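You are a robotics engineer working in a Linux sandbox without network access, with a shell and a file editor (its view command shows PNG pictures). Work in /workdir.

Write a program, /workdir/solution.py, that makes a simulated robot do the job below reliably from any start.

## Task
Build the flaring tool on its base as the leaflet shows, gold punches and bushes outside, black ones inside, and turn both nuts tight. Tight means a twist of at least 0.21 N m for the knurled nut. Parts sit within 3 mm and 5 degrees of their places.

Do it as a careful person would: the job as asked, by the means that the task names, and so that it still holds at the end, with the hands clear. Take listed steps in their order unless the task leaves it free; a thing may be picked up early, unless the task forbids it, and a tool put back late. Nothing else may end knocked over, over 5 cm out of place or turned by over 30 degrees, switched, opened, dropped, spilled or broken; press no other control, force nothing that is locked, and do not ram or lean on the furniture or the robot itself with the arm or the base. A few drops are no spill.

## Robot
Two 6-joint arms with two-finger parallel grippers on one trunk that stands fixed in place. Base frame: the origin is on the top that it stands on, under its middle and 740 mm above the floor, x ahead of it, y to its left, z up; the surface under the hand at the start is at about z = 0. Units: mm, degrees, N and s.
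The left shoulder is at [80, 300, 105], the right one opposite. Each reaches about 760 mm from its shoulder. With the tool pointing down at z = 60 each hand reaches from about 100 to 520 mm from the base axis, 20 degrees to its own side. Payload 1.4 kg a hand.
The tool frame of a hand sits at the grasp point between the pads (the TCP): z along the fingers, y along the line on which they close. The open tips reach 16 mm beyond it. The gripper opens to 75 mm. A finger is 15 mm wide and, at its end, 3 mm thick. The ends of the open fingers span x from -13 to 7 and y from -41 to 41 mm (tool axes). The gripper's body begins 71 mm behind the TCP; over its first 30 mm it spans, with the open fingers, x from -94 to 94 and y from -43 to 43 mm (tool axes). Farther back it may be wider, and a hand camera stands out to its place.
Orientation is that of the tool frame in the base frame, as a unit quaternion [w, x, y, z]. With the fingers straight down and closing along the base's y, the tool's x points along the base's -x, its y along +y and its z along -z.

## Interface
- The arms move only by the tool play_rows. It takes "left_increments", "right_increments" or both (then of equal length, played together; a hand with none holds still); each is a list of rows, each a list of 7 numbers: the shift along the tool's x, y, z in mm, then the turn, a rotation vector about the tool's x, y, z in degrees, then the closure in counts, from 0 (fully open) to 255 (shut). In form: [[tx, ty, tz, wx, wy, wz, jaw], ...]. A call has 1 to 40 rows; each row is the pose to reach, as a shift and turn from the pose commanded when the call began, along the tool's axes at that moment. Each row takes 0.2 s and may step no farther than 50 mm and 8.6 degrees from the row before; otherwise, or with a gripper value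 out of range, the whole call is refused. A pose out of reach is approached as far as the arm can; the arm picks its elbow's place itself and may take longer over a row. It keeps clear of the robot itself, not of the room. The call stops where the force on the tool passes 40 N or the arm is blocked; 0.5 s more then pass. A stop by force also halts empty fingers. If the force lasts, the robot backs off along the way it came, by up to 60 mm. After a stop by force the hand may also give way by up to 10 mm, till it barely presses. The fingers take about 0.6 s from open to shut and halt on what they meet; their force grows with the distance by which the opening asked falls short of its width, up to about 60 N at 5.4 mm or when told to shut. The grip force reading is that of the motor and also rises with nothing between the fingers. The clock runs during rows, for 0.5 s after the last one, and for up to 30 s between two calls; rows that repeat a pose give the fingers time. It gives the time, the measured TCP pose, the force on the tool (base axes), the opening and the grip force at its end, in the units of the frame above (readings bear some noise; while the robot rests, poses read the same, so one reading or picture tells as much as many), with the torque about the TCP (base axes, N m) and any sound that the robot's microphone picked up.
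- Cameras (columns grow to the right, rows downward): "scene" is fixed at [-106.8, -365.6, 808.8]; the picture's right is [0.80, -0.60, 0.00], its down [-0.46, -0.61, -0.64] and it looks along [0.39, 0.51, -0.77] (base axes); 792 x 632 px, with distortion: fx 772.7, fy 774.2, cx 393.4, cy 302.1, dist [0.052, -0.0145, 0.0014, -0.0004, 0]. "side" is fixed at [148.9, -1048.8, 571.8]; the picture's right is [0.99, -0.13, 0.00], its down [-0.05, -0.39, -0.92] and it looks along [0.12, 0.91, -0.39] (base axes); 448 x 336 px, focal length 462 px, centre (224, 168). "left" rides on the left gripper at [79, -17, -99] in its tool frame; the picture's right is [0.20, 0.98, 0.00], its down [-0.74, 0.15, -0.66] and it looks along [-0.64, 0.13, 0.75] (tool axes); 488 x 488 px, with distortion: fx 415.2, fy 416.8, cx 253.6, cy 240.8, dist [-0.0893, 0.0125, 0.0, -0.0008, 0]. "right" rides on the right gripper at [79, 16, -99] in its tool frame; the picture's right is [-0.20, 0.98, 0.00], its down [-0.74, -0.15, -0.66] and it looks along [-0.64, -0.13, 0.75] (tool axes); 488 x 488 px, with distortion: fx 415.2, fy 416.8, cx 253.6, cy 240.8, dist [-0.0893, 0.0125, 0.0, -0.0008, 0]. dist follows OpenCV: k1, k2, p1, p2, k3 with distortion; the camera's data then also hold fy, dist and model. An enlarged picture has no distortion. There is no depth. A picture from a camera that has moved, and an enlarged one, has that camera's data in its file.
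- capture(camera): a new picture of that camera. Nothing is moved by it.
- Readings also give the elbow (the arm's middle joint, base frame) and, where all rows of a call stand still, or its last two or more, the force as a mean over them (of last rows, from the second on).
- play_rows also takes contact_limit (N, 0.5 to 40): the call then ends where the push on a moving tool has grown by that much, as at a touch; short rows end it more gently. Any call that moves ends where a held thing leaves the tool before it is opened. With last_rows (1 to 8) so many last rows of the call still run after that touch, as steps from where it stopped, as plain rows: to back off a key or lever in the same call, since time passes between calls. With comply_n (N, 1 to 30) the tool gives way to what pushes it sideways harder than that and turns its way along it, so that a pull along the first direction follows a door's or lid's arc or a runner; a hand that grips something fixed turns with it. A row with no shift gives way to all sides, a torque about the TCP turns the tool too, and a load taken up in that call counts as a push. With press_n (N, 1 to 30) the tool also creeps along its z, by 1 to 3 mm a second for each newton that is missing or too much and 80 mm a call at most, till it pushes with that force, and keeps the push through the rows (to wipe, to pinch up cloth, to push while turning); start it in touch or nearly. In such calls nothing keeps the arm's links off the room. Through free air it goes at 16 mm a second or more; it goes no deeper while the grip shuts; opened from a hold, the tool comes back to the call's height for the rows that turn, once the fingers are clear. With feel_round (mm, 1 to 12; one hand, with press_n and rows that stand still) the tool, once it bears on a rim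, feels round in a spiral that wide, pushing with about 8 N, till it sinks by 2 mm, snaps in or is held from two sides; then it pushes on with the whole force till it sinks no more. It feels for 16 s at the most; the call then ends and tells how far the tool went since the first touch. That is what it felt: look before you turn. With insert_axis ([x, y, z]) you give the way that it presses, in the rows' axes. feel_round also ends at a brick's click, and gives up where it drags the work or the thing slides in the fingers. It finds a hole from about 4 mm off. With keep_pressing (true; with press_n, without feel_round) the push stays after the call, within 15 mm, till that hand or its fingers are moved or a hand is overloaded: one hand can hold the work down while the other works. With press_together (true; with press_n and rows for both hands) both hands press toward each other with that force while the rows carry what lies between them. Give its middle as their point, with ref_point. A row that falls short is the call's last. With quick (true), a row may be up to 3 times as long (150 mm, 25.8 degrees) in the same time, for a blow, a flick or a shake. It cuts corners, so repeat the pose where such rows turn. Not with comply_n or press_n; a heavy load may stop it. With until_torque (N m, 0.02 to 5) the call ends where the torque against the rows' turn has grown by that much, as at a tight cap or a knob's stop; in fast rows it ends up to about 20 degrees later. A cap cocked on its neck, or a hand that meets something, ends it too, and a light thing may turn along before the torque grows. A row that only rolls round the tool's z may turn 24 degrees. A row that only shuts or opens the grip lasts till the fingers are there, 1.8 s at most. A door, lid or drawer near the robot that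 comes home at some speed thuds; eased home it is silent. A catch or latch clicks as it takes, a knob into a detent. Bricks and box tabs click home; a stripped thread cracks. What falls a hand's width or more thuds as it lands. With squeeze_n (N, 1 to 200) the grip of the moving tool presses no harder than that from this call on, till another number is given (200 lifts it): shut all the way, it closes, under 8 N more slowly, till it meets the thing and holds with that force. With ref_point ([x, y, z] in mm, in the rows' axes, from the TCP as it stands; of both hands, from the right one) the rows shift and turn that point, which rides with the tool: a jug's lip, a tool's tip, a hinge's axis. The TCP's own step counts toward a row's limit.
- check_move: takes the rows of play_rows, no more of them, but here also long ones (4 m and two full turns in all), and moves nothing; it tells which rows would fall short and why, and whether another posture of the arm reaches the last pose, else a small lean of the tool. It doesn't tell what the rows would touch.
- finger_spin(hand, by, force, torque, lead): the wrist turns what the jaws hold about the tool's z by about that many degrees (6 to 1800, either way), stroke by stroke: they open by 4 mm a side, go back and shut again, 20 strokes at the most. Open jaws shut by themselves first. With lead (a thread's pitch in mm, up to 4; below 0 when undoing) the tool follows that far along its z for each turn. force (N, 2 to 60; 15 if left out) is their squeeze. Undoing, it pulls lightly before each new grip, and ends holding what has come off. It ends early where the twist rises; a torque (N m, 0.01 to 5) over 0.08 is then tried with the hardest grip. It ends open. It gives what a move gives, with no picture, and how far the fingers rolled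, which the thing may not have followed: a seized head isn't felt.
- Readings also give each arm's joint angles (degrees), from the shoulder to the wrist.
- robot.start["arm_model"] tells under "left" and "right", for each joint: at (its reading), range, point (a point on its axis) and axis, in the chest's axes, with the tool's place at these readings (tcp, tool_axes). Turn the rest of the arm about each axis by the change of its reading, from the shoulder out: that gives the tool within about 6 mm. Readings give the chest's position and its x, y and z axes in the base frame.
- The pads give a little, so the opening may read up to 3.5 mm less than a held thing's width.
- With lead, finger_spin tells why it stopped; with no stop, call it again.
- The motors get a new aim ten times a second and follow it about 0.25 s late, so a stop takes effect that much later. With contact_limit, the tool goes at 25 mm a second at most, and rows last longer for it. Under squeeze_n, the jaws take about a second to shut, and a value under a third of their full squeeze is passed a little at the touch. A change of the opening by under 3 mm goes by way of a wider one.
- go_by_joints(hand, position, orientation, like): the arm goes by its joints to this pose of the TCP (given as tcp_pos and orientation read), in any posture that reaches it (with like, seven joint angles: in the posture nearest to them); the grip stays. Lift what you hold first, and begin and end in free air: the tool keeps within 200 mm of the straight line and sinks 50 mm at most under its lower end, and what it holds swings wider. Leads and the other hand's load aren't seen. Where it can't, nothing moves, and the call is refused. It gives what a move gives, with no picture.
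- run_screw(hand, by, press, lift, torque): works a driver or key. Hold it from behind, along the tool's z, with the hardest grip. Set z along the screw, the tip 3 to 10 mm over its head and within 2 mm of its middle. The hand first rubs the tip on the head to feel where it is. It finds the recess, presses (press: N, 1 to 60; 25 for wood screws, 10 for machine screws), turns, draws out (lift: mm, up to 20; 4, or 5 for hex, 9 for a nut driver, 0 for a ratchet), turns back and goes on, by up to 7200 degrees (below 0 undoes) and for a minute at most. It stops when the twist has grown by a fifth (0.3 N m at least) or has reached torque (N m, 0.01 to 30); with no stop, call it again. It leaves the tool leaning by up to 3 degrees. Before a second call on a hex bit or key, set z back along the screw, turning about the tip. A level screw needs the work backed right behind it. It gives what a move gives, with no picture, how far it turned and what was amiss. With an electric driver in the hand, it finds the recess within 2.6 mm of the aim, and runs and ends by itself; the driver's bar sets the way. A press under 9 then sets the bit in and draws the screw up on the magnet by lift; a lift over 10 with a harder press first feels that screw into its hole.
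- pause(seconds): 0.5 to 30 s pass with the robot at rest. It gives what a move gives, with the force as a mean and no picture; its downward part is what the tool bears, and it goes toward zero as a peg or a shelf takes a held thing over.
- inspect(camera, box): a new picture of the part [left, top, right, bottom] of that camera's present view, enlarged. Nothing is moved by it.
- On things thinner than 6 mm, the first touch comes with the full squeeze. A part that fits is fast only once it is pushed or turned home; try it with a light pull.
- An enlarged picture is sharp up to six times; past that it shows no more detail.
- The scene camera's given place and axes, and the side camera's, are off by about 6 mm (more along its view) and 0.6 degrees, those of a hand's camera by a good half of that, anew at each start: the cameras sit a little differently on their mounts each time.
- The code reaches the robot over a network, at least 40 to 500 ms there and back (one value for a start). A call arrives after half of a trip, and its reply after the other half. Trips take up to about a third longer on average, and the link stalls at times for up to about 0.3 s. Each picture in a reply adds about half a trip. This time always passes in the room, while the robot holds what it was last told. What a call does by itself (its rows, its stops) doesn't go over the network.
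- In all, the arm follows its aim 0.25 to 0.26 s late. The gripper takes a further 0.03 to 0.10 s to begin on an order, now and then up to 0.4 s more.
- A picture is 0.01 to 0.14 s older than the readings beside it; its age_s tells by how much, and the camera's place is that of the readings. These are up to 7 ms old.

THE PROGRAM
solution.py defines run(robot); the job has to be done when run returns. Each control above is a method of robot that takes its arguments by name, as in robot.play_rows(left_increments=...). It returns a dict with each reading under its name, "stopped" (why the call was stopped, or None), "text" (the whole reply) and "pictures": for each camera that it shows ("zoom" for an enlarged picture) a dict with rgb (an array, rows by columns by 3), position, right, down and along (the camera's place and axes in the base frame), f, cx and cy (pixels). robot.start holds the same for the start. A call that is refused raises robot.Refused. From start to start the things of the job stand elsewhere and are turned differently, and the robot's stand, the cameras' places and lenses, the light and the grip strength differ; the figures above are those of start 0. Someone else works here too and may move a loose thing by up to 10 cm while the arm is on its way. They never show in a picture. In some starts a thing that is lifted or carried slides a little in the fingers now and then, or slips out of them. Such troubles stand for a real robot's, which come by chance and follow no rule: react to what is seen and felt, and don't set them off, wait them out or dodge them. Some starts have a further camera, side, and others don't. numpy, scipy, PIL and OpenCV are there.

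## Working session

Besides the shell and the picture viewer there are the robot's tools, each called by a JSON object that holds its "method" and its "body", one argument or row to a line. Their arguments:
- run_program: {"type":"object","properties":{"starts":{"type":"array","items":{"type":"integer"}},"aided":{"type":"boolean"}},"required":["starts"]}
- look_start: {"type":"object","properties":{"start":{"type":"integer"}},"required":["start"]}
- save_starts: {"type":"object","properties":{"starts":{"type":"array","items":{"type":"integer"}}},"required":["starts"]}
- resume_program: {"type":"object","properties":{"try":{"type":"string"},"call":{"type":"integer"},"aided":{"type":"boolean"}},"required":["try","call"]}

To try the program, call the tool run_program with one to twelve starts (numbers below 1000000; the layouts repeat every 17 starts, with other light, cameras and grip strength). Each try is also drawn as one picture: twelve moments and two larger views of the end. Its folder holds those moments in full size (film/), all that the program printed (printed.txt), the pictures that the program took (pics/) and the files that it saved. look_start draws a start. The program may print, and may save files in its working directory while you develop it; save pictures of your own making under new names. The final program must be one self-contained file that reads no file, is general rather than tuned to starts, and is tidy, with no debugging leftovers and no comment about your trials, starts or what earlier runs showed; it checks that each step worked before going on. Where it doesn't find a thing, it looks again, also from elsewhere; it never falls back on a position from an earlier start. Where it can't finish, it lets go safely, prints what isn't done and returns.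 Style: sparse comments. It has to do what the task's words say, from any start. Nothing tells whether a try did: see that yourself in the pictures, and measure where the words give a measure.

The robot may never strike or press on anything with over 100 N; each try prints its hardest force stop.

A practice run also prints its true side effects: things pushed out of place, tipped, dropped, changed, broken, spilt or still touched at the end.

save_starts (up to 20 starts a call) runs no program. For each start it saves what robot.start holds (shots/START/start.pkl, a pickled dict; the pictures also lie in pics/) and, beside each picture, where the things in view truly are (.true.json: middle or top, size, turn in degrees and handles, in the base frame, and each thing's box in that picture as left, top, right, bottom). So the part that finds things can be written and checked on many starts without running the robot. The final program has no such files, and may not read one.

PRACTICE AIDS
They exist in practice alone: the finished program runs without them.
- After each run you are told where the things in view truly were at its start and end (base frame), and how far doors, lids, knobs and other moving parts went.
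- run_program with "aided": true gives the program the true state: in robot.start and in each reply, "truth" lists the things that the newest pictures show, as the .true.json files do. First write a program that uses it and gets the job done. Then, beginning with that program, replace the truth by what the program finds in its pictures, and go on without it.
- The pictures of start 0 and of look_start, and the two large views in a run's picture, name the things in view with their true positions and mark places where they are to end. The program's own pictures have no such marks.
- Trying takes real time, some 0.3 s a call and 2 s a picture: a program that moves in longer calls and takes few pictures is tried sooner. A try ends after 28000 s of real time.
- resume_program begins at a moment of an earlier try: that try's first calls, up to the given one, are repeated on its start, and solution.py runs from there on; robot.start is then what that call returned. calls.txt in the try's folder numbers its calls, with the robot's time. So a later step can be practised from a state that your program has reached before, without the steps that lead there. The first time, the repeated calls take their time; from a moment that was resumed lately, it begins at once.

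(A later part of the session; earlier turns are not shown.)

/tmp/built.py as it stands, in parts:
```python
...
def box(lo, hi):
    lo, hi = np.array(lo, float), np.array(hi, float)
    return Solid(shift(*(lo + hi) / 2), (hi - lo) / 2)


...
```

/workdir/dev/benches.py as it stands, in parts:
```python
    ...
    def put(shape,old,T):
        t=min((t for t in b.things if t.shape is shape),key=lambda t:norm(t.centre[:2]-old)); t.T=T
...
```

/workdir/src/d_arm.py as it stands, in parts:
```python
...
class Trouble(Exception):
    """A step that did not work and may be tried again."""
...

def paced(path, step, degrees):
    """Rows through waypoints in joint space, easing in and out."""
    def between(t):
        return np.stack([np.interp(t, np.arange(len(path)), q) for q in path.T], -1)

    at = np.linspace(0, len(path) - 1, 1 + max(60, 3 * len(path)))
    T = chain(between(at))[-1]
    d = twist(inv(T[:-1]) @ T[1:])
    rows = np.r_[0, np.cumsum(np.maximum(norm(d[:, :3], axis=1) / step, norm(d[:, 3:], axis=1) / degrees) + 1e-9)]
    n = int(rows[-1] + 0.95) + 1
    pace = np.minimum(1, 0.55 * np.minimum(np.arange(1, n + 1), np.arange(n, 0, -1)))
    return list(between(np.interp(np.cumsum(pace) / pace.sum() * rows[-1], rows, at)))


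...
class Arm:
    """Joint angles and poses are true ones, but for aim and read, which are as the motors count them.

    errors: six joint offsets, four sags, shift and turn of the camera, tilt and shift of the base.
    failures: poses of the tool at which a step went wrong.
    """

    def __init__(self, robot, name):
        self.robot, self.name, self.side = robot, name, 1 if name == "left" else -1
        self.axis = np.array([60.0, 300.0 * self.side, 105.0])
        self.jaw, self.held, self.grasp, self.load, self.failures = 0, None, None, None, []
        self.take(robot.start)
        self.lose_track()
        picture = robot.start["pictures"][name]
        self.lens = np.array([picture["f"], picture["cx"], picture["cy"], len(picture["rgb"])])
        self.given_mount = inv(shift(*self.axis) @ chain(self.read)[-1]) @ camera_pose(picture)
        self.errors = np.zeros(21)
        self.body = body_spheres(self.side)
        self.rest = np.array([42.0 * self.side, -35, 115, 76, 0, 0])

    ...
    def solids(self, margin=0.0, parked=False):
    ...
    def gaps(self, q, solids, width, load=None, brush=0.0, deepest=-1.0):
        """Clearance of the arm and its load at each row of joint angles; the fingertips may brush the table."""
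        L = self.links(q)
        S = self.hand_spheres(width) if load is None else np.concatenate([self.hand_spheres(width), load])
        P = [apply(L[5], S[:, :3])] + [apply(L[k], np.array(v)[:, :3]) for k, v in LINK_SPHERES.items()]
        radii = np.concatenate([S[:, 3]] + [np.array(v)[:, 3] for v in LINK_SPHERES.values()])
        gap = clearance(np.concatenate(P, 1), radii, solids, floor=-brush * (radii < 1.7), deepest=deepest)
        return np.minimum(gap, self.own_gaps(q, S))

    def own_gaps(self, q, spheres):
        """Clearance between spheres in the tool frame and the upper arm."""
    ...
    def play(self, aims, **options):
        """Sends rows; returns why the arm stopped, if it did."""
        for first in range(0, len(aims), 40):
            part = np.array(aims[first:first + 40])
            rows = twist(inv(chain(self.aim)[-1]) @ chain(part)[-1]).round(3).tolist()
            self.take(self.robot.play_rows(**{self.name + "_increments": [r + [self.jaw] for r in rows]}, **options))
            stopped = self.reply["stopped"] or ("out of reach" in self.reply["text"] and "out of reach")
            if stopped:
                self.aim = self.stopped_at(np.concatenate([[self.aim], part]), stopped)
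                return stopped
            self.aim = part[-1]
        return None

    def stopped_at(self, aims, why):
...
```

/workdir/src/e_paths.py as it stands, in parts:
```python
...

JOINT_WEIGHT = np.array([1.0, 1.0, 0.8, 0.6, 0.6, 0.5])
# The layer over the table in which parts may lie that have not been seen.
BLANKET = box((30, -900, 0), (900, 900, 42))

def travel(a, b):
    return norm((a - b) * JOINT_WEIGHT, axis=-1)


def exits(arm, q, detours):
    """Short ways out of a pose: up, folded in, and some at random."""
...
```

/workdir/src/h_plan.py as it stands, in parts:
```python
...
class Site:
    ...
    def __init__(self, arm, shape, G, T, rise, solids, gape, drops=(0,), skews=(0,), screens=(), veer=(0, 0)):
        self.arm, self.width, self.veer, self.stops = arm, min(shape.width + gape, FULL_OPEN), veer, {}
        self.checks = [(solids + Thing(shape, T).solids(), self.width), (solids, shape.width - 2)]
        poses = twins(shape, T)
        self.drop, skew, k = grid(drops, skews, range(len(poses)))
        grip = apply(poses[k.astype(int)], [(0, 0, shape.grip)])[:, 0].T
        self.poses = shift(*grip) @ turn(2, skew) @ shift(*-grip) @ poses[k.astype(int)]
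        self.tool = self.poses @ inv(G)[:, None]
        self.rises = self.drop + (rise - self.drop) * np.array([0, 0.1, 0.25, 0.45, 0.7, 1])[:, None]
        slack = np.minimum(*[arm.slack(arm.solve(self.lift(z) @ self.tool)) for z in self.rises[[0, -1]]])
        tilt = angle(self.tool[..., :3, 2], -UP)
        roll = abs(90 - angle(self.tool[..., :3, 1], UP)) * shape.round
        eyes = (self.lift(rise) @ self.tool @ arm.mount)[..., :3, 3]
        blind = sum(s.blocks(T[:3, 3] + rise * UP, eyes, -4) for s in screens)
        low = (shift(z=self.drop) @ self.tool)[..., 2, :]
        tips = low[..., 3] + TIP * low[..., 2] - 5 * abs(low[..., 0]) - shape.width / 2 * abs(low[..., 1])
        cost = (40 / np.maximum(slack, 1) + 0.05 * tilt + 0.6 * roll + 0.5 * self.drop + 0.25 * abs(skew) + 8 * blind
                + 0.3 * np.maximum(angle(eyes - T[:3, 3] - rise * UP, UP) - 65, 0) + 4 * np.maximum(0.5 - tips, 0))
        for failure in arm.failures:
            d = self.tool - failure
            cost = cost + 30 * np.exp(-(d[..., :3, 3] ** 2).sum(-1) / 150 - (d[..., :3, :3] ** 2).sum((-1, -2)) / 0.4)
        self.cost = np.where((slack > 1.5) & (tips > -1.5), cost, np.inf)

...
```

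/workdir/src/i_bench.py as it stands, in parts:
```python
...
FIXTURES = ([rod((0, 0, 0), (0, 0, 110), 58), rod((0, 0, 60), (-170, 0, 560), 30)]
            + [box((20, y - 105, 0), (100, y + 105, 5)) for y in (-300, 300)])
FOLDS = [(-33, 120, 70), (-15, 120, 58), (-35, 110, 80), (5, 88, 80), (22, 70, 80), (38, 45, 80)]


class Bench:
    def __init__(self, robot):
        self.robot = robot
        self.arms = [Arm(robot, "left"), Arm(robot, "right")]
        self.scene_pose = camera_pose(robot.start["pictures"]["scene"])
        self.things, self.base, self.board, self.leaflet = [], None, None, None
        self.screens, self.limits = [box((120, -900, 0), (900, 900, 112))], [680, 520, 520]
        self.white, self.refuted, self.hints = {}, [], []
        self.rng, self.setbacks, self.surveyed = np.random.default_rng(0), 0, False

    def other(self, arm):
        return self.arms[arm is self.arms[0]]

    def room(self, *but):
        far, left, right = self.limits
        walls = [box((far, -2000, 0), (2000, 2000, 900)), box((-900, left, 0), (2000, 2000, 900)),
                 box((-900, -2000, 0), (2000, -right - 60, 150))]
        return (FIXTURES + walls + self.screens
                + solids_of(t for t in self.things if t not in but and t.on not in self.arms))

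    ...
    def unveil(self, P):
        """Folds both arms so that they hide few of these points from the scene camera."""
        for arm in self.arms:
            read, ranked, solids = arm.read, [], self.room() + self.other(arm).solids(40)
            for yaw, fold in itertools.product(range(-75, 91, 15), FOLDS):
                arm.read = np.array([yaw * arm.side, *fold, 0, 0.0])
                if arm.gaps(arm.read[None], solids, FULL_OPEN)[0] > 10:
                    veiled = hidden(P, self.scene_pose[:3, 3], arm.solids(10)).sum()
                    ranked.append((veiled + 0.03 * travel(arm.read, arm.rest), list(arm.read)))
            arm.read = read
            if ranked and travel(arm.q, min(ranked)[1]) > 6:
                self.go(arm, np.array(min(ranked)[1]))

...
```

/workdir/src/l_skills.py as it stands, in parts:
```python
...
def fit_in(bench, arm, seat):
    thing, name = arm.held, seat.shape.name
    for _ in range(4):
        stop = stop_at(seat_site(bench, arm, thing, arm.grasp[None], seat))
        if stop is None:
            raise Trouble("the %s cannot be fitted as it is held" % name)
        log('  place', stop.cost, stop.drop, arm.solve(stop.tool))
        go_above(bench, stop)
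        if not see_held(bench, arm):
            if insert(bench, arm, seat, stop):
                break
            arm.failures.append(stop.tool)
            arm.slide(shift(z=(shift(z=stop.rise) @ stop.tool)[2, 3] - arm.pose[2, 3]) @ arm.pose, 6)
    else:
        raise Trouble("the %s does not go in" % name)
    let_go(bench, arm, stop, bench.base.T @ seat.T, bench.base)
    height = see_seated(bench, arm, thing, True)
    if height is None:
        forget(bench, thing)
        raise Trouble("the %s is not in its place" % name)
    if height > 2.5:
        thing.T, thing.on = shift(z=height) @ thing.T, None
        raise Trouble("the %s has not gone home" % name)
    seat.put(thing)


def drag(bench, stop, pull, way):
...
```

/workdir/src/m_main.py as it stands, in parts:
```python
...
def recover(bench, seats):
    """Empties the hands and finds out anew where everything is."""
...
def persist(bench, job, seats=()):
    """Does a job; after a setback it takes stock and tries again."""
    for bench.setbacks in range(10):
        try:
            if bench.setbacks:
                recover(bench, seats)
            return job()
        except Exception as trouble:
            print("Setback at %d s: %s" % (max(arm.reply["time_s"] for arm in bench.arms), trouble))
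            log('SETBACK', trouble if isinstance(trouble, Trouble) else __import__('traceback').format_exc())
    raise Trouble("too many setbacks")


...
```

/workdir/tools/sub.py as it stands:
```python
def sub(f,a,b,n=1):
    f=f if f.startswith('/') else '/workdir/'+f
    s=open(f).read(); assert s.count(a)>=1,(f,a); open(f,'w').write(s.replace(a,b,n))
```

```bash
cd /workdir; cat src/b_shapes.py; cat src/j_survey.py
```

```text
from a_geo import *


# ---------------------------------------------------------------- the parts

class Shape:
    """Boxes, turned bodies (x, y, profile of radius and height), holes (x, y, z, radius, chamfer), printed lines."""

    def __init__(self, name, colour, boxes=(), turned=(), holes=(), lines=(), pitch=0.25):
        self.name, self.colour, self.pitch, self.holes = name, colour, pitch, holes
        self.solids = [box(lo, hi) for lo, hi in boxes]
        self.barrels = []
        edges = []
        for lo, hi in boxes:
            for k, si, sj in itertools.product(range(3), (0, 1), (0, 1)):
                i, j = (k + 1) % 3, (k + 2) % 3
                t = np.arange(lo[k] + 1, hi[k] - 1, pitch)
                P = np.zeros((len(t), 3))
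                P[:, k], P[:, i], P[:, j] = t, (lo, hi)[si][i], (lo, hi)[sj][j]
                e = np.eye(3)
                edges.append(np.stack(np.broadcast_arrays(P, e[k], e[i] * (2 * si - 1), e[j] * (2 * sj - 1)), 1))
        for x, y, profile in turned:
            p = np.array(profile, float)
            d = unit(np.diff(p, axis=0))
            for k in range(1, len(p) - 1):
                if d[k - 1, 0] * d[k, 1] > d[k - 1, 1] * d[k, 0]:
                    edges.append(self.circle(x, y, *p[k], (d[k - 1, 1], -d[k - 1, 0]), (d[k, 1], -d[k, 0])))
                else:
                    edges.append(self.circle(x, y, *p[k], *[(1, 0)] * 2))
            for k in range(1, len(p) - 2):
                (r, z0), (r1, z1) = p[k], p[k + 1]
                if r == r1 and z1 - z0 > 2:
                    self.barrels.append((x, y, r, z0, z1))
                    self.solids.append(rod((x, y, p[k - 1, 1]), (x, y, p[k + 2, 1]), r))
        for x, y, z, r, chamfer in holes:
            edges.append(self.circle(x, y, r + chamfer, z, (0, 1), (0, 1)))
            if chamfer:
                edges.append(self.circle(x, y, r, z - chamfer, (-0.6, 0.8), (-0.6, 0.8)))
        for a, b in np.array(lines, float):
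            P = np.linspace(a, b, int(norm(b - a) / pitch))
            edges.append(np.stack(np.broadcast_arrays(P, unit(b - a), UP, UP), 1))
        self.edges = np.concatenate(edges)
        self.hull = np.concatenate([s.corners() for s in self.solids])
        self.lo, self.hi = self.hull.min(0), self.hull.max(0)
        self.round, self.width = not boxes, 2 * self.hi[1]

    def circle(self, x, y, r, z, *normals):
        a = np.arange(0, 2 * np.pi, self.pitch / r)
        e = np.stack([np.cos(a), np.sin(a), 0 * a], 1)
        return np.stack([e * r + (x, y, z), np.cross(UP, e)] + [e * u + UP * v for u, v in normals], 1)

    def outline(self, eye, spacing):
        """Points and tangents of the edges that face an eye."""
        E = self.edges[::max(1, round(spacing / self.pitch))]
        sight = unit(eye - E[:, 0])
        E = E[((E[:, 2:] * sight[:, None]).sum(-1) > 0.03).any(1)]
        P, tangent = [E[:, 0]], [E[:, 1]]
        for x, y, r, z0, z1 in self.barrels:
            far, z = np.hypot(eye[0] - x, eye[1] - y), np.arange(z0 + 0.5, z1 - 0.3, spacing)
            for a in np.arctan2(eye[1] - y, eye[0] - x) + np.arccos(min(r / far, 1)) * np.array([-1, 1]):
                P.append(np.stack(np.broadcast_arrays(x + r * np.cos(a), y + r * np.sin(a), z), 1))
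                tangent.append(np.tile(UP, (len(z), 1)))
        return np.concatenate(P), np.concatenate(tangent)


def pin(name, colour, side, grip, bore=(), shank=0):
    """A turned part; side lists radius and height from the bottom up, grip is where the jaws take it."""
    top = side[-1][1]
    shape = Shape(name, colour, turned=[(0, 0, [(0, 0)] + side + [(0, top)])], holes=[(0, 0, top, *bore)] if bore else [])
    shape.grip, shape.shank = grip, shank
    shape.spheres = np.c_[shape.hull[::2] * (0.95, 0.95, 1), np.full(len(shape.hull) // 2, 1.5)]
    return shape


def plate(name, colour, size, holes, turned=()):
    x, y, z = size
    shape = Shape(name, colour, [((-x / 2, -y / 2, 0), (x / 2, y / 2, z))], turned,
                  [(s * u, 0, z, r, 0.9) for u, r in holes for s in (-1, 1)], pitch=0.5)
    shape.grip = z / 2
    shape.spheres = grid(np.linspace(3 - x / 2, x / 2 - 3, int(x / 10)), np.linspace(3 - y / 2, y / 2 - 3, 5),
                         [4.5], [5]).T
    return shape


POST, PIN, OUTER, INNER, POST_TOP = 80, 50, 33, 11, 117
BASE = plate("base", "black", (200, 90, 22), [(PIN, 5.15)],
             [(s * POST, 0, [(0, 22), (7, 22), (7, 97), (5, 98.8), (5, 114.5), (4, POST_TOP), (0, POST_TOP)])
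              for s in (-1, 1)])
DIE_PLATE = plate("die plate", "steel", (120, 40, 14), [(PIN, 5.15), (OUTER, 5.15), (INNER, 5.15)])
PUNCH_PLATE = plate("punch plate", "red", (196, 44, 14), [(POST, 7.3), (OUTER, 4.15), (INNER, 4.15)])
BACKING_PLATE = plate("backing plate", "steel", (196, 44, 8), [(POST, 7.3)])
DOWEL = pin("dowel", "steel", [(3.85, 0), (5, 1.15), (5, 38.85), (3.85, 40)], 32, shank=16)
COLLAR = pin("collar", "gold", [(14, 0), (14, 9.5), (13.5, 10)], 5.5, (7.25, 0.9))
SPRING = pin("spring", "blue", [(12.5, 0), (12.5, 2.2), (12, 2.2), (12, 35.8), (12.5, 35.8), (12.5, 38)], 27, (7.5, 0))
NUT = pin("nut", "black", [(10.4, 0), (10.4, 5), (15.6, 5), (15.6, 16)], 10.5, (5.2, 0.9))
BUSH = {c: pin(c + " bush", c, [(4.2, 0), (5, 0.8), (5, 13), (7, 13), (7, 22.2), (6.2, 23)], 18.5, (1.3, 0), 13)
        for c in ("gold", "black")}
PUNCH = {c: pin(c + " punch", c, [(0.5, 0), (1.45, 1.9), (1.45, 12.1), (2.6, 12.1), (3.92, 13.4), (3.92, 30.1),
                                  (5.92, 30.1), (5.92, 39.2), (5.15, 40)], 35, shank=30) for c in ("gold", "black")}
GUIDE = pin("guide post", "steel", [(7, 0), (7, 97)], 58)
PLATES = [DIE_PLATE, PUNCH_PLATE, BACKING_PLATE]
PINS = [DOWEL, COLLAR, SPRING, NUT, *BUSH.values(), *PUNCH.values()]
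BOARD = Shape("board", "wood", [((-104, -104, 0), (104, 104, 35))], pitch=0.5,
              turned=[(x, s * y, [(0, 35), (r, 35), (r, 40), (r - 1, 41), (0, 41)])
                      for x, y, r in ((26, 26, 6), (78, 26, 6), (78, 78, 4)) for s in (-1, 1)],
              holes=[(-26, y, 35, 4.2, 0.9) for y in (-78, -26, 26, 78)] + [(26, y, 35, 5.2, 0.9) for y in (-78, 78)])
BOARD_STOCK = ([(BUSH["gold" if y > 0 else "black"], -78, y, 22) for y in (-78, -26, 26, 78)]
               + [(shape, x, s * y, 35) for shape, x, y in ((COLLAR, 26, 26), (SPRING, 78, 26), (NUT, 78, 78))
                  for s in (-1, 1)])
RACK = Shape("rack", "wood", [((-118, -105, 0), (118, 105, 11))]
             + [((-118, y - 6, 11), (118, y + 6, 22)) for y in (-25, 25)], pitch=0.5)
LEAFLET = Shape("leaflet", "paper", [((0, -209, -2), (298, 209, 0))], pitch=1.0,
                lines=[((8, y, 0), (268, y, 0)) for y in (-199, -100, 0, 100, 199)]
                + [((x, -199, 0), (x, 199, 0)) for x in (8, 95, 182, 268)])
LEAFLET_SLANT = turn(1, -60.5)


class Thing:
    staged = misses = 0

    def __init__(self, shape, T, on=None):
        self.shape, self.T, self.on = shape, T, on

    @property
    def centre(self):
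        return apply(self.T, (self.shape.lo + self.shape.hi) / 2)

    def solids(self):
        return [s.moved(self.T) for s in self.shape.solids]


def lies(shape, T):
    return shape.round and abs(T[2, 2]) < 0.94


def solids_of(things):
    return [s for t in things for s in t.solids()]
from i_bench import *


# ---------------------------------------------------------------- the first look round

def calibrate(bench):
    """Each arm looks at the base and the board from several sides."""
    calibration = Calibration(bench.arms)
    marks = {thing: calibration.landmark(thing.T) for thing in (bench.base, bench.board)}
    for arm in bench.arms:
        visited, good = [], 0
        bench.park(bench.other(arm))
        while good < 7 and len(visited) < 12:
            for target in [bench.board] * (arm.side > 0 and len(visited) % 3 != 2) + [bench.base]:
                point = target.T[:3, 3] + 30 * UP
                q, eyes, slant = viewpoints(arm, point, (280, 340, 420))
                cost = 3 * np.maximum(slant - 45, 0) + 0.15 * travel(q, arm.q) + 0.1 * norm(eyes - point, axis=1)
                cost -= np.min([travel(q, v) for v in visited], 0) if visited else 0
                k = first_free(arm, q, cost, bench.airspace(arm), FULL_OPEN)
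                if k is not None:
                    break
            else:
                raise Trouble("the %s arm finds no place to look from" % arm.name)
            bench.go(arm, q[k], hold=3)
            if not visited:
                calibration.set_mount(arm, fit_fingertips(arm.look((110, 100, 400, 390))))
            visited.append(q[k])
            view, used = bench.hand_view(arm), False
            for thing in sorted(marks, key=lambda t: t is not target):
                arm.repose(view)
                if thing is target or view.shows(view.project(thing.centre[None]))[0]:
                    group = bench.group(thing)
                    search, spin = (55, 6) if good + used == 0 else (25, 3) if good < 4 else (10, 0)
                    fit = Fit(view, group, (15, 15, 15, 3, 3, 3), bench.room(*group), reach=6 if good < 3 else 4,
                              search=search, tries=spins(view.eye - thing.centre, spin), keep=2)
                    if fit.support > 0.5 and fit.count > 150:
                        calibration.add(view, marks[thing], fit)
                        calibration.solve()
                        used = True
                        for t, mark in marks.items():
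                            bench.relocate(t, calibration.pose(mark))
            good += used
        if good < 3:
            raise Trouble("the %s camera does not see the base" % arm.name)


WANTED = {PUNCH_PLATE: 1, BACKING_PLATE: 1, DIE_PLATE: 1, RACK: 1, DOWEL: 2, COLLAR: 2, SPRING: 2, NUT: 2,
          **{shape: 2 for shape in [*BUSH.values(), *PUNCH.values()]}}


def missing(bench):
    return [shape for shape, count in WANTED.items() if sum(t.shape is shape for t in bench.things) < count]


def table_cells(bench):
    x, y = grid(*(np.arange(lo + 60, hi - 30, 22) for lo, hi in TABLE))
    P = np.stack([x, y, 0 * x], 1)
    P[:, 2] = floor_under(P, [t.solids()[0] for t in bench.things if not t.shape.round and t.shape is not LEAFLET]) + 6
    return P


def sees(bench, view, P):
    return view.shows(view.project(P), 12) & ~hidden(P, view.eye, solids_of(bench.things))


def tiles(bench, view, P):
    """Enlarged parts of the scene picture that cover these points."""
    uv, size = view.project(P), view.size / 3.2
    left = np.ones(len(uv), bool)
    while left.any():
        corners = np.clip(uv[left][::3] - size / 2, 0, view.size - size)
        holds = ((uv > corners[:, None] + 14 * (corners[:, None] > 0))
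                 & (uv < corners[:, None] + size - 14 * (corners[:, None] + size < view.size - 1))).all(2)
        k = (holds & left).sum(1).argmax()
        if not (holds[k] & left).any():
            return
        left &= ~holds[k]
        yield bench.scene_view(np.r_[corners[k], corners[k] + size])


def overview(bench):
    """The scene camera's picture with the arms left out, and enlarged parts of it."""
    P, whole, close = table_cells(bench), None, []
    for _ in range(5):
        bench.unveil(P[bench.on_table(P)])
        view = bench.scene_view()
        seen = sees(bench, view, P)
        whole = view.filled(whole) if whole else view
        bench.widen(whole)
        seen &= bench.on_table(P)
        close += tiles(bench, view, P[seen])
        uv = view.project(P)
        P = P[~seen & ((uv > 12) & (uv < view.size - 13)).all(1) & ~hidden(P, view.eye, solids_of(bench.things) + FIXTURES)]
        if bench.on_table(P).sum() < 15 or seen.sum() < 10:
            break
    return whole, close


def lookouts(bench, whole, close):
    """Wide views of the table, each with the closer views that go with it: the scene camera's, then the hands'."""
    yield whole, close
    P = table_cells(bench)
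    P = P[bench.on_table(P)]
    unseen = ~np.any([sees(bench, view, P) for view in close], 0)
    for _ in range(2):
        while unseen.any():
            busy = np.min([norm(P[unseen] - t.centre, axis=1) for t in bench.things if t.shape is not LEAFLET], 0)
            crowd = (norm(P[unseen][:, None] - P[unseen], axis=2) < 110) @ (1 / (40 + busy) ** 2)
            point = bench.hints.pop(0) if bench.hints else P[unseen][crowd.argmax()]
            unseen &= norm(P - point, axis=1) > 35
            arm = bench.nearer(point)
            if bench.look_from(arm, point, (230, 280, 330)) is not None:
                view = bench.hand_view(arm)
                unseen &= ~(sees(bench, view, P) & (norm(P - view.eye, axis=1) < 380))
                yield view, [view]
        unseen[:] = True


def look_over(bench, thing, spin=6):
    """Places a plate, the base or the parts block by views from two sides; tells whether it is there."""
    loose, group, sights = thing.shape in PLATES, bench.group(thing), []
    C = np.diag(np.square([8 + spin, 8 + spin, *((6, 5, 5) if loose else (2, 0.5, 0.5)), spin]))
    arm = bench.nearer(thing.centre)
    for search in (24 + spin, 8):
        for arm in (arm, bench.other(arm)):
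            sight = bench.look_from(arm, thing.centre, (240, 290, 340), lambda s: 30 * abs(s @ thing.T[:3, 0]) + sum(
                2 * np.maximum(45 - angle(s, earlier), 0) for earlier in sights))
            if sight is not None:
                break
        else:
            break
        view, others = bench.hand_view(arm), bench.room(*group)
        fit = Fit(view, group, C, others, reach=5, search=search, tries=spins(UP, spin * (not sights), 2))
        if fit.support < 0.48 or (loose and not looks_right(view, fit, others, 0.57)):
            break
        bench.relocate(thing, fit.T if loose else flat(*fit.T[:2, 3], 0, heading(fit.T[:2, 0])))
        C = fit.covariance + np.diag(np.square([1.6] * 3 + [0.5] * 3))
        sights.append(sight)
    return bool(sights)


def look_closely(bench, thing, least):
    """Checks a turned part from near by and from the side; tells whether it is there."""
    arm, others = bench.nearer(thing.centre), bench.room(thing)
    if bench.look_from(arm, thing.centre, (180, 220, 260), lambda sight: 5 * abs(angle(sight, UP) - 42)) is None:
        return least < 0.5
    view = arm.look_at(thing, 20)
    fit = Fit(view, [thing], (5, 5, 0.7, 0.7, 0.7, 4), others, search=12,
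              tries=spins(UP, 12 * lies(thing.shape, thing.T), 4))
    if fit.support > least:
        thing.T = fit.T
    return fit.support > least or (least < 0.5 and fit_tumbled(view, thing, others).support > 0.65)


def forget(bench, thing):
    bench.things.remove(thing)
    bench.refuted.append(thing)
    bench.hints.append(thing.centre)


def search(bench, whole, close):
    """Looks round until every part is found."""
    for wide, close in lookouts(bench, whole, close):
        bench.widen(wide)
        for shape in (s for s in missing(bench) if not s.round):
            worth, thing = find_slab(wide, shape, bench.things)
            if worth > 0.55 and bench.on_table(thing.centre):
                bench.things.append(thing)
                if shape in PLATES and not look_over(bench, thing):
                    bench.things.remove(thing)
        shapes = [s for s in missing(bench) if s.round]
        found = [f for view in close for f in find_pins(copy.copy(view), shapes, bench.things)] if shapes else []
        for worth, thing in sorted(found, key=lambda f: -f[0]):
            known = bench.things + ([] if wide.arm and worth > 0.92 else bench.refuted)
            fresh = all(norm(thing.centre - t.centre) > 9 for t in known if t.shape.round)
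            if fresh and thing.shape in missing(bench) and bench.on_table(thing.centre):
                if worth > (1.12 if wide.arm else 1.05):
                    bench.things.append(thing)
                elif wide.arm:
                    there = look_closely(bench, thing, 0.48 if worth > 0.92 else 0.58)
                    log('  closely', thing.shape.name, thing.centre, round(worth, 2), there)
                    (bench.things if there else bench.refuted).append(thing)
                elif all(norm(thing.centre - point) > 30 for point in bench.hints):
                    bench.hints.append(thing.centre)
        log('  missing', [s.name for s in missing(bench)], bench.limits)
        if missing(bench) in ([], [RACK]):
            break
    else:
        bench.refuted = []
    bench.hints = []


def survey(bench):
    bench.things, found = [], {}
    whole, close = overview(bench)
    for shape in (BOARD, BASE, LEAFLET):
        worth, thing = find_slab(whole, shape, bench.things)
        if worth > 0.55:
            found[shape] = thing
            bench.things += [thing] + (stocked(thing) if shape is BOARD else [])
    if BASE not in found or BOARD not in found:
        raise Trouble("cannot find the base and the parts block")
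    bench.base, bench.board, bench.leaflet = found[BASE], found[BOARD], found.get(LEAFLET)
    for thing in (bench.base, bench.board):
        at = whole.ground(whole.project(thing.centre), thing.centre[2] - thing.T[2, 3])
        bench.relocate(thing, flat(*at[:2], 0, heading(thing.T[:2, 0])))
    bench.screens = [] if bench.leaflet else [box((540, -350, 0), (900, 450, 260))]
    calibrate(bench)
    now = [t for t in bench.things if t.shape is not LEAFLET]
    fit = Fit(whole, now, (10, 10, 10, 0.8, 0.8, 0.8), reach=4, search=30, tries=spins(UP, 1.5))
    bench.scene_pose = inv(fit.move) @ bench.scene_pose
    for view in [whole] + close:
        view.T = bench.scene_pose
    if bench.leaflet:
        bench.leaflet.T = inv(fit.move) @ bench.leaflet.T
        bench.screens = [box((85, -213, 0), (160, 213, 140)).moved(bench.leaflet.T @ inv(LEAFLET_SLANT)),
                         box((0, -215, -5), (303, 215, 4)).moved(bench.leaflet.T)]
    bench.surveyed = True
    search(bench, whole, close)
```

```bash
cd /workdir; cp -r src old/src_038; PYTHONPATH=tools python3 - <<'EOF'
from sub import sub
# walls and snags
sub('src/e_paths.py', '''JOINT_WEIGHT = np.array([1.0, 1.0, 0.8, 0.6, 0.6, 0.5])
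''', '')
sub('src/e_paths.py', '''def travel(a, b):
    return norm((a - b) * JOINT_WEIGHT, axis=-1)


''', '')
sub('src/d_arm.py', '''def paced(path, step, degrees):''', '''def travel(a, b):
    return norm((a - b) * (1.0, 1.0, 0.8, 0.6, 0.6, 0.5), axis=-1)


def paced(path, step, degrees):''')
sub('src/d_arm.py', '''    failures: poses of the tool at which a step went wrong.
''', '''    failures: poses of the tool at which a step went wrong. snags: joint angles just beyond where it was blocked.
''')
sub('src/d_arm.py', '''        self.jaw, self.held, self.grasp, self.load, self.failures = 0, None, None, None, []
''', '''        self.jaw, self.held, self.grasp, self.load, self.failures, self.snags = 0, None, None, None, [], []
''')
sub('src/d_arm.py', '''        return np.minimum(gap, self.own_gaps(q, S))
''', '''        return np.min([gap, self.own_gaps(q, S), *(3 * travel(q, snag) - 30 for snag in self.snags)], 0)
''')
sub('src/i_bench.py', '''(22, 70, 80), (38, 45, 80)]

''', '''(22, 70, 80), (38, 45, 80)]
LEAST_ROOM = (680, 520, 520)


def walls(far, left, right):
    """What may stand round the table; high up, a shelf may jut out over it."""
    return [box((far, -2000, 0), (2000, 2000, 900)), box((-900, left, 0), (2000, 2000, 900)),
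            box((-900, max(LEAST_ROOM[1], left - 150), 320), (2000, 2000, 900)),
            box((-900, -2000, 0), (2000, -right - 60, 150))]

''')
sub('src/i_bench.py', '''[box((120, -900, 0), (900, 900, 112))], [680, 520, 520]''', '''[box((120, -900, 0), (900, 900, 112))], list(LEAST_ROOM)''')
sub('src/i_bench.py', '''        far, left, right = self.limits
        walls = [box((far, -2000, 0), (2000, 2000, 900)), box((-900, left, 0), (2000, 2000, 900)),
                 box((-900, -2000, 0), (2000, -right - 60, 150))]
        return (FIXTURES + walls + self.screens
''', '''        return (FIXTURES + walls(*np.maximum(np.array(self.limits) - 25, LEAST_ROOM)) + self.screens
''')
sub('src/i_bench.py', '''        if stopped:
            raise Trouble("the %s arm was stopped: %s" % (arm.name, stopped))
''', '''        if stopped:
            if "blocked" in stopped:
                a, b = min(zip(way, way[1:]), key=lambda leg: travel(np.linspace(*leg), arm.q).min())
                arm.snags.append(arm.q + 11 * (b - a) / max(travel(a, b), 0.1))
            raise Trouble("the %s arm was stopped: %s" % (arm.name, stopped))
''')
sub('src/i_bench.py', '''self.room() + self.other(arm).solids(40)
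''', '''self.room() + walls(*LEAST_ROOM) + self.other(arm).solids(40)
''')
# skew cost
sub('src/h_plan.py', '''0.5 * self.drop + 0.25 * abs(skew) + 8 * blind''', '''0.5 * self.drop + 0.05 * skew ** 2 + 8 * blind''')
# budget
sub('src/m_main.py', '''    for bench.setbacks in range(10):
        try:
            if bench.setbacks:
                recover(bench, seats)
            return job()
        except Exception as trouble:
''', '''    bench.setbacks = 0
    for attempt in range(10 + 3 * len(seats)):
        try:
            if attempt:
                recover(bench, seats)
            return job()
        except Exception as trouble:
            bench.setbacks += 1
''')
sub('src/l_skills.py', '''        raise Trouble("the %s has not gone home" % name)
    seat.put(thing)
''', '''        raise Trouble("the %s has not gone home" % name)
    seat.put(thing)
    bench.setbacks = 0
''')
EOF
grep -rn "JOINT_WEIGHT" src dev tools | head; ls runs 2>/dev/null | tail -20; ls; cat dev/t_dry.py; cat dev/benches.py
```

```text
dev/built.py:838:JOINT_WEIGHT = np.array([1.0, 1.0, 0.8, 0.6, 0.6, 0.5])
dev/built.py:844:    return norm((a - b) * JOINT_WEIGHT, axis=-1)
036_start108
036_start109
036_start117
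036_start88
037_start107
037_start110
037_start111
037_start112
037_start119
037_start125
037_start126
037_start134
038_start113
038_start114
038_start115
038_start116
038_start118
038_start120
038_start121
038_start123
benches
dev
old
pics
runs
shots
solution.py
src
start0
tools
viz
"""whole job on a kinematic mock with fits that always agree"""
from benches import *
from mock import Mock
import m_main,l_skills,j_survey,g_find,c_vision
from m_main import *
n=int(sys.argv[2]); b=bench_of(n); r=Mock(n); b.robot=r; b.surveyed=True
builtins.checkpoint=lambda b:0
OUT=[]; builtins.log=lambda *a:OUT.append(' '.join(map(str,a)))
W=[0]; ZN={}
class F:
    def __init__(s,view,things,*a,**k):
        s.view,s.things=view,things; s.support=.53 if things[0].shape is DOWEL else .9; s.score=.5; s.x=np.zeros(6); s.move=np.eye(4); s.T=things[0].T; s.count=200; s.covariance=np.eye(6)*.1
        if things[0].shape is NUT and id(things[0]) in ZN and things[0].on is b.base: s.T=shift(*s.T[:2,3],ZN[id(things[0])])
for m in (m_main,l_skills,j_survey,g_find): m.Fit=F; m.colour_share=lambda *a:.9; m.looks_right=lambda *a:True
co=l_skills.close_on
def close_on(arm,shape,width,**o): W[0]=shape.width-1.5; co(arm,shape,width,**o)
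l_skills.close_on=close_on
pr=r.play_rows
def play(**k):
    before={h:r.T[h] for h in r.T}; o=pr(**k); o['stopped']=None
    for h in ('left','right'):
        if k.get(h+'_increments') and k[h+'_increments'][-1][6]==255: o[h+'_width']=W[0]
        if k.get(h+'_increments') and 'until_torque' in k:
            nut=min((t for t in b.things if t.shape is NUT),key=lambda t:norm(t.centre-r.T[h][:3,3])); z=ZN.get(id(nut),111)
            T=np.array([np.eye(4)]+[from_twist(x[:6]) for x in k[h+'_increments']]); z-=norm(twist(inv(T[:-1])@T[1:])[:,3:],axis=1).sum()/240
            if z<102: o['stopped']='twist'; z=102; r.T[h]=before[h]; x,y,zz,w=Rotation.from_matrix(r.T[h][:3,:3]).as_quat(); o[h+'_tcp_pos']=list(r.T[h][:3,3]); o[h+'_orientation']=[w,x,y,zz]
            ZN[id(nut)]=z
    return o
r.play_rows=play
for a in b.arms: a.robot=r; a.take(r.start); a.lose_track()
if sys.argv[1]=="nuts":
    st=assembly_steps(); m_main.assembly_steps=lambda:st[-1:]
class B(Bench):
    def __new__(c,robot): return b
m_main.Bench=B; m_main.overview=lambda b:(None,[]); m_main.find_again=lambda *a:0; seated=m_main.see_seated; m_main.see_seated=lambda *a:None
def again(b,*a): b.things+=b.refuted; b.refuted=[]
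m_main.search=again
import io,contextlib; t0=time.time(); buf=io.StringIO()
with contextlib.redirect_stdout(buf): m_main.run(r)
open('/tmp/w/dry%d.log'%n,'w').write('\n'.join(OUT)); print(n,'t',round(time.time()-t0),r.calls,round(r.r['time_s']),'moves',sum(l.startswith('==') for l in OUT),buf.getvalue().replace('\n',' | ')[:500],flush=True)
import sys,os; sys.path[:0]=['/workdir/dev','/workdir/src']
os.makedirs('/tmp/w',exist_ok=True); os.chdir('/tmp/w')
from devrun import *
from k_moves import *
import builtins
def bench_of(n):
    """surveyed bench with its known mistakes put right"""
    b=load(f'/workdir/benches/{n if n!=15 else 3}.pkl'); lay=layout(n)
    if not hasattr(b,'leaflet'): b.leaflet=[t for t in b.things if t.shape is LEAFLET][0]
    b.rng,b.setbacks,b.hints=np.random.default_rng(0),0,[]
    for a in b.arms: a.failures=[]
    def put(shape,old,T):
        t=min((t for t in b.things if t.shape is shape),key=lambda t:norm(t.centre[:2]-old)); t.T=T
    if n==6: put(DOWEL,(472,-15),shift(459,462,0))
    if n==9: put(DOWEL,(286,510),shift(306,546,0))
    if n==13: put(BACKING_PLATE,(492,-143),flat(562,-484,22,-100))
    if n==15:
        b.relocate(b.base,base_pose(lay)); b.relocate(b.board,board_pose(lay))
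        for sh in PLATES:
            t=[x for x in lay if NAMES[x['name']] is sh][0]; put(sh,(0,0),flat(*t['centre'],t['yaw'])@shift(z=-sh.hi[2]/2))
        put(RACK,(0,0),flat(431,-185,0,6))
        for sh in (DOWEL,*PUNCH.values()):
            for t,x in zip([t for t in b.things if t.shape is sh],[x for x in lay if NAMES[x['name']] is sh]):
                t.T=shift(*x['centre'])@(turn(2,x['yaw']-90)@turn(1,83) if sh is not DOWEL else np.eye(4))@shift(z=-20)
        b.leaflet.T=shift(-5,30,0)@b.leaflet.T; b.screens=[s.moved(shift(-5,30,0)) for s in b.screens]
    return b
_real=bench_of
def bench_of(n):
    """from 100 on: a made-up layout on the table of layout n%17"""
    b=_real(n%17)
    if n<100: return b
    g=np.random.default_rng(n); rack=[t for t in b.things if t.shape is RACK]
    pins=[t for t in b.things if t.shape.round and t.on is None]
    plates=[t for t in b.things if t.shape in PLATES[:2] and t.T[2,3]<18]
    movers=[b.base]+plates+pins
    def fits(t,T,gap,but):
        S=getattr(t.shape,"spheres",None); S=grid(np.linspace(-100,100,21),np.linspace(-100,100,21),[17],[4]).T if S is None else S; P=apply(T,S[:,:3])
        return b.on_table(P).all() and clearance(P[None],S[:,3],b.room(*but),50,-np.inf)[0]>gap and min(norm(P.mean(0)[:2]-a.axis[:2]) for a in b.arms)<600 and P[:,0].min()>105
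    for _ in range(200):
        T=shift(*g.uniform((-90,-40),(25,40)))@b.board.T@turn(2,g.uniform(-7,7))
        if fits(b.board,T,10,b.group(b.board)+movers): b.relocate(b.board,T); break
    y=b.board.centre[1]
    for k,t in enumerate(movers):
        for _ in range(3000):
            if t is b.base: T=flat(g.uniform(215,520),y-g.uniform(130,330),0,g.uniform(0,180))
            elif t.shape in PLATES: T=flat(g.uniform(160,450),y-g.uniform(230,600),0,g.uniform(0,180))
            else: T=shift(g.uniform(120,650),y+np.clip(g.normal(-20,150),-430,240),20 if t.shape is DOWEL else 4.8)@(np.eye(4) if t.shape is DOWEL else turn(2,g.uniform(0,360))@turn(1,83))@shift(z=-20)
            if fits(t,T,7,movers[k:]): t.T=T; break
        else: raise SystemExit('%d no layout'%n)
    return bgrep: src/__pycache__/e_paths.cpython-313.pyc: binary file matches
```

```bash
cd /workdir; d=$(ls -d */038_start114 038_start114 2>/dev/null | head -1); echo $d; cat $d/printed.txt | head -40; grep -n -i "blocked" $d/calls.txt | head -5
```

```text
runs/038_start114
Setback at 1009 s: the jaws did not close on the black punch
Setback at 1027 s: the left arm was stopped: stopped in row 4 (left hand): the arm was blocked; the commanded pose is now the measured one
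Setback at 1036 s: the left arm was stopped: stopped in row 3 (left hand): the arm was blocked; the commanded pose is now the measured one
Setback at 1092 s: the black punch is not where it was
Setback at 1103 s: the left arm was stopped: stopped in row 23 (left hand): the arm was blocked; the commanded pose is now the measured one
Setback at 1107 s: the left arm was stopped: stopped in row 3 (left hand): the arm was blocked (forearm on something outside); the commanded pose is now the measured one
Setback at 1112 s: the left arm was stopped: stopped in row 3 (left hand): the arm was blocked; the commanded pose is now the measured one
Setback at 1116 s: the left arm was stopped: stopped in row 3 (left hand): the arm was blocked; the commanded pose is now the measured one
Setback at 1120 s: the left arm was stopped: stopped in row 3 (left hand): the arm was blocked; the commanded pose is now the measured one
Setback at 1124 s: the left arm was stopped: stopped in row 3 (left hand): the arm was blocked; the commanded pose is now the measured one
Not done (too many setbacks). Not fitted: black punch, backing plate, nut, nut. Nuts not tight: 2.
```

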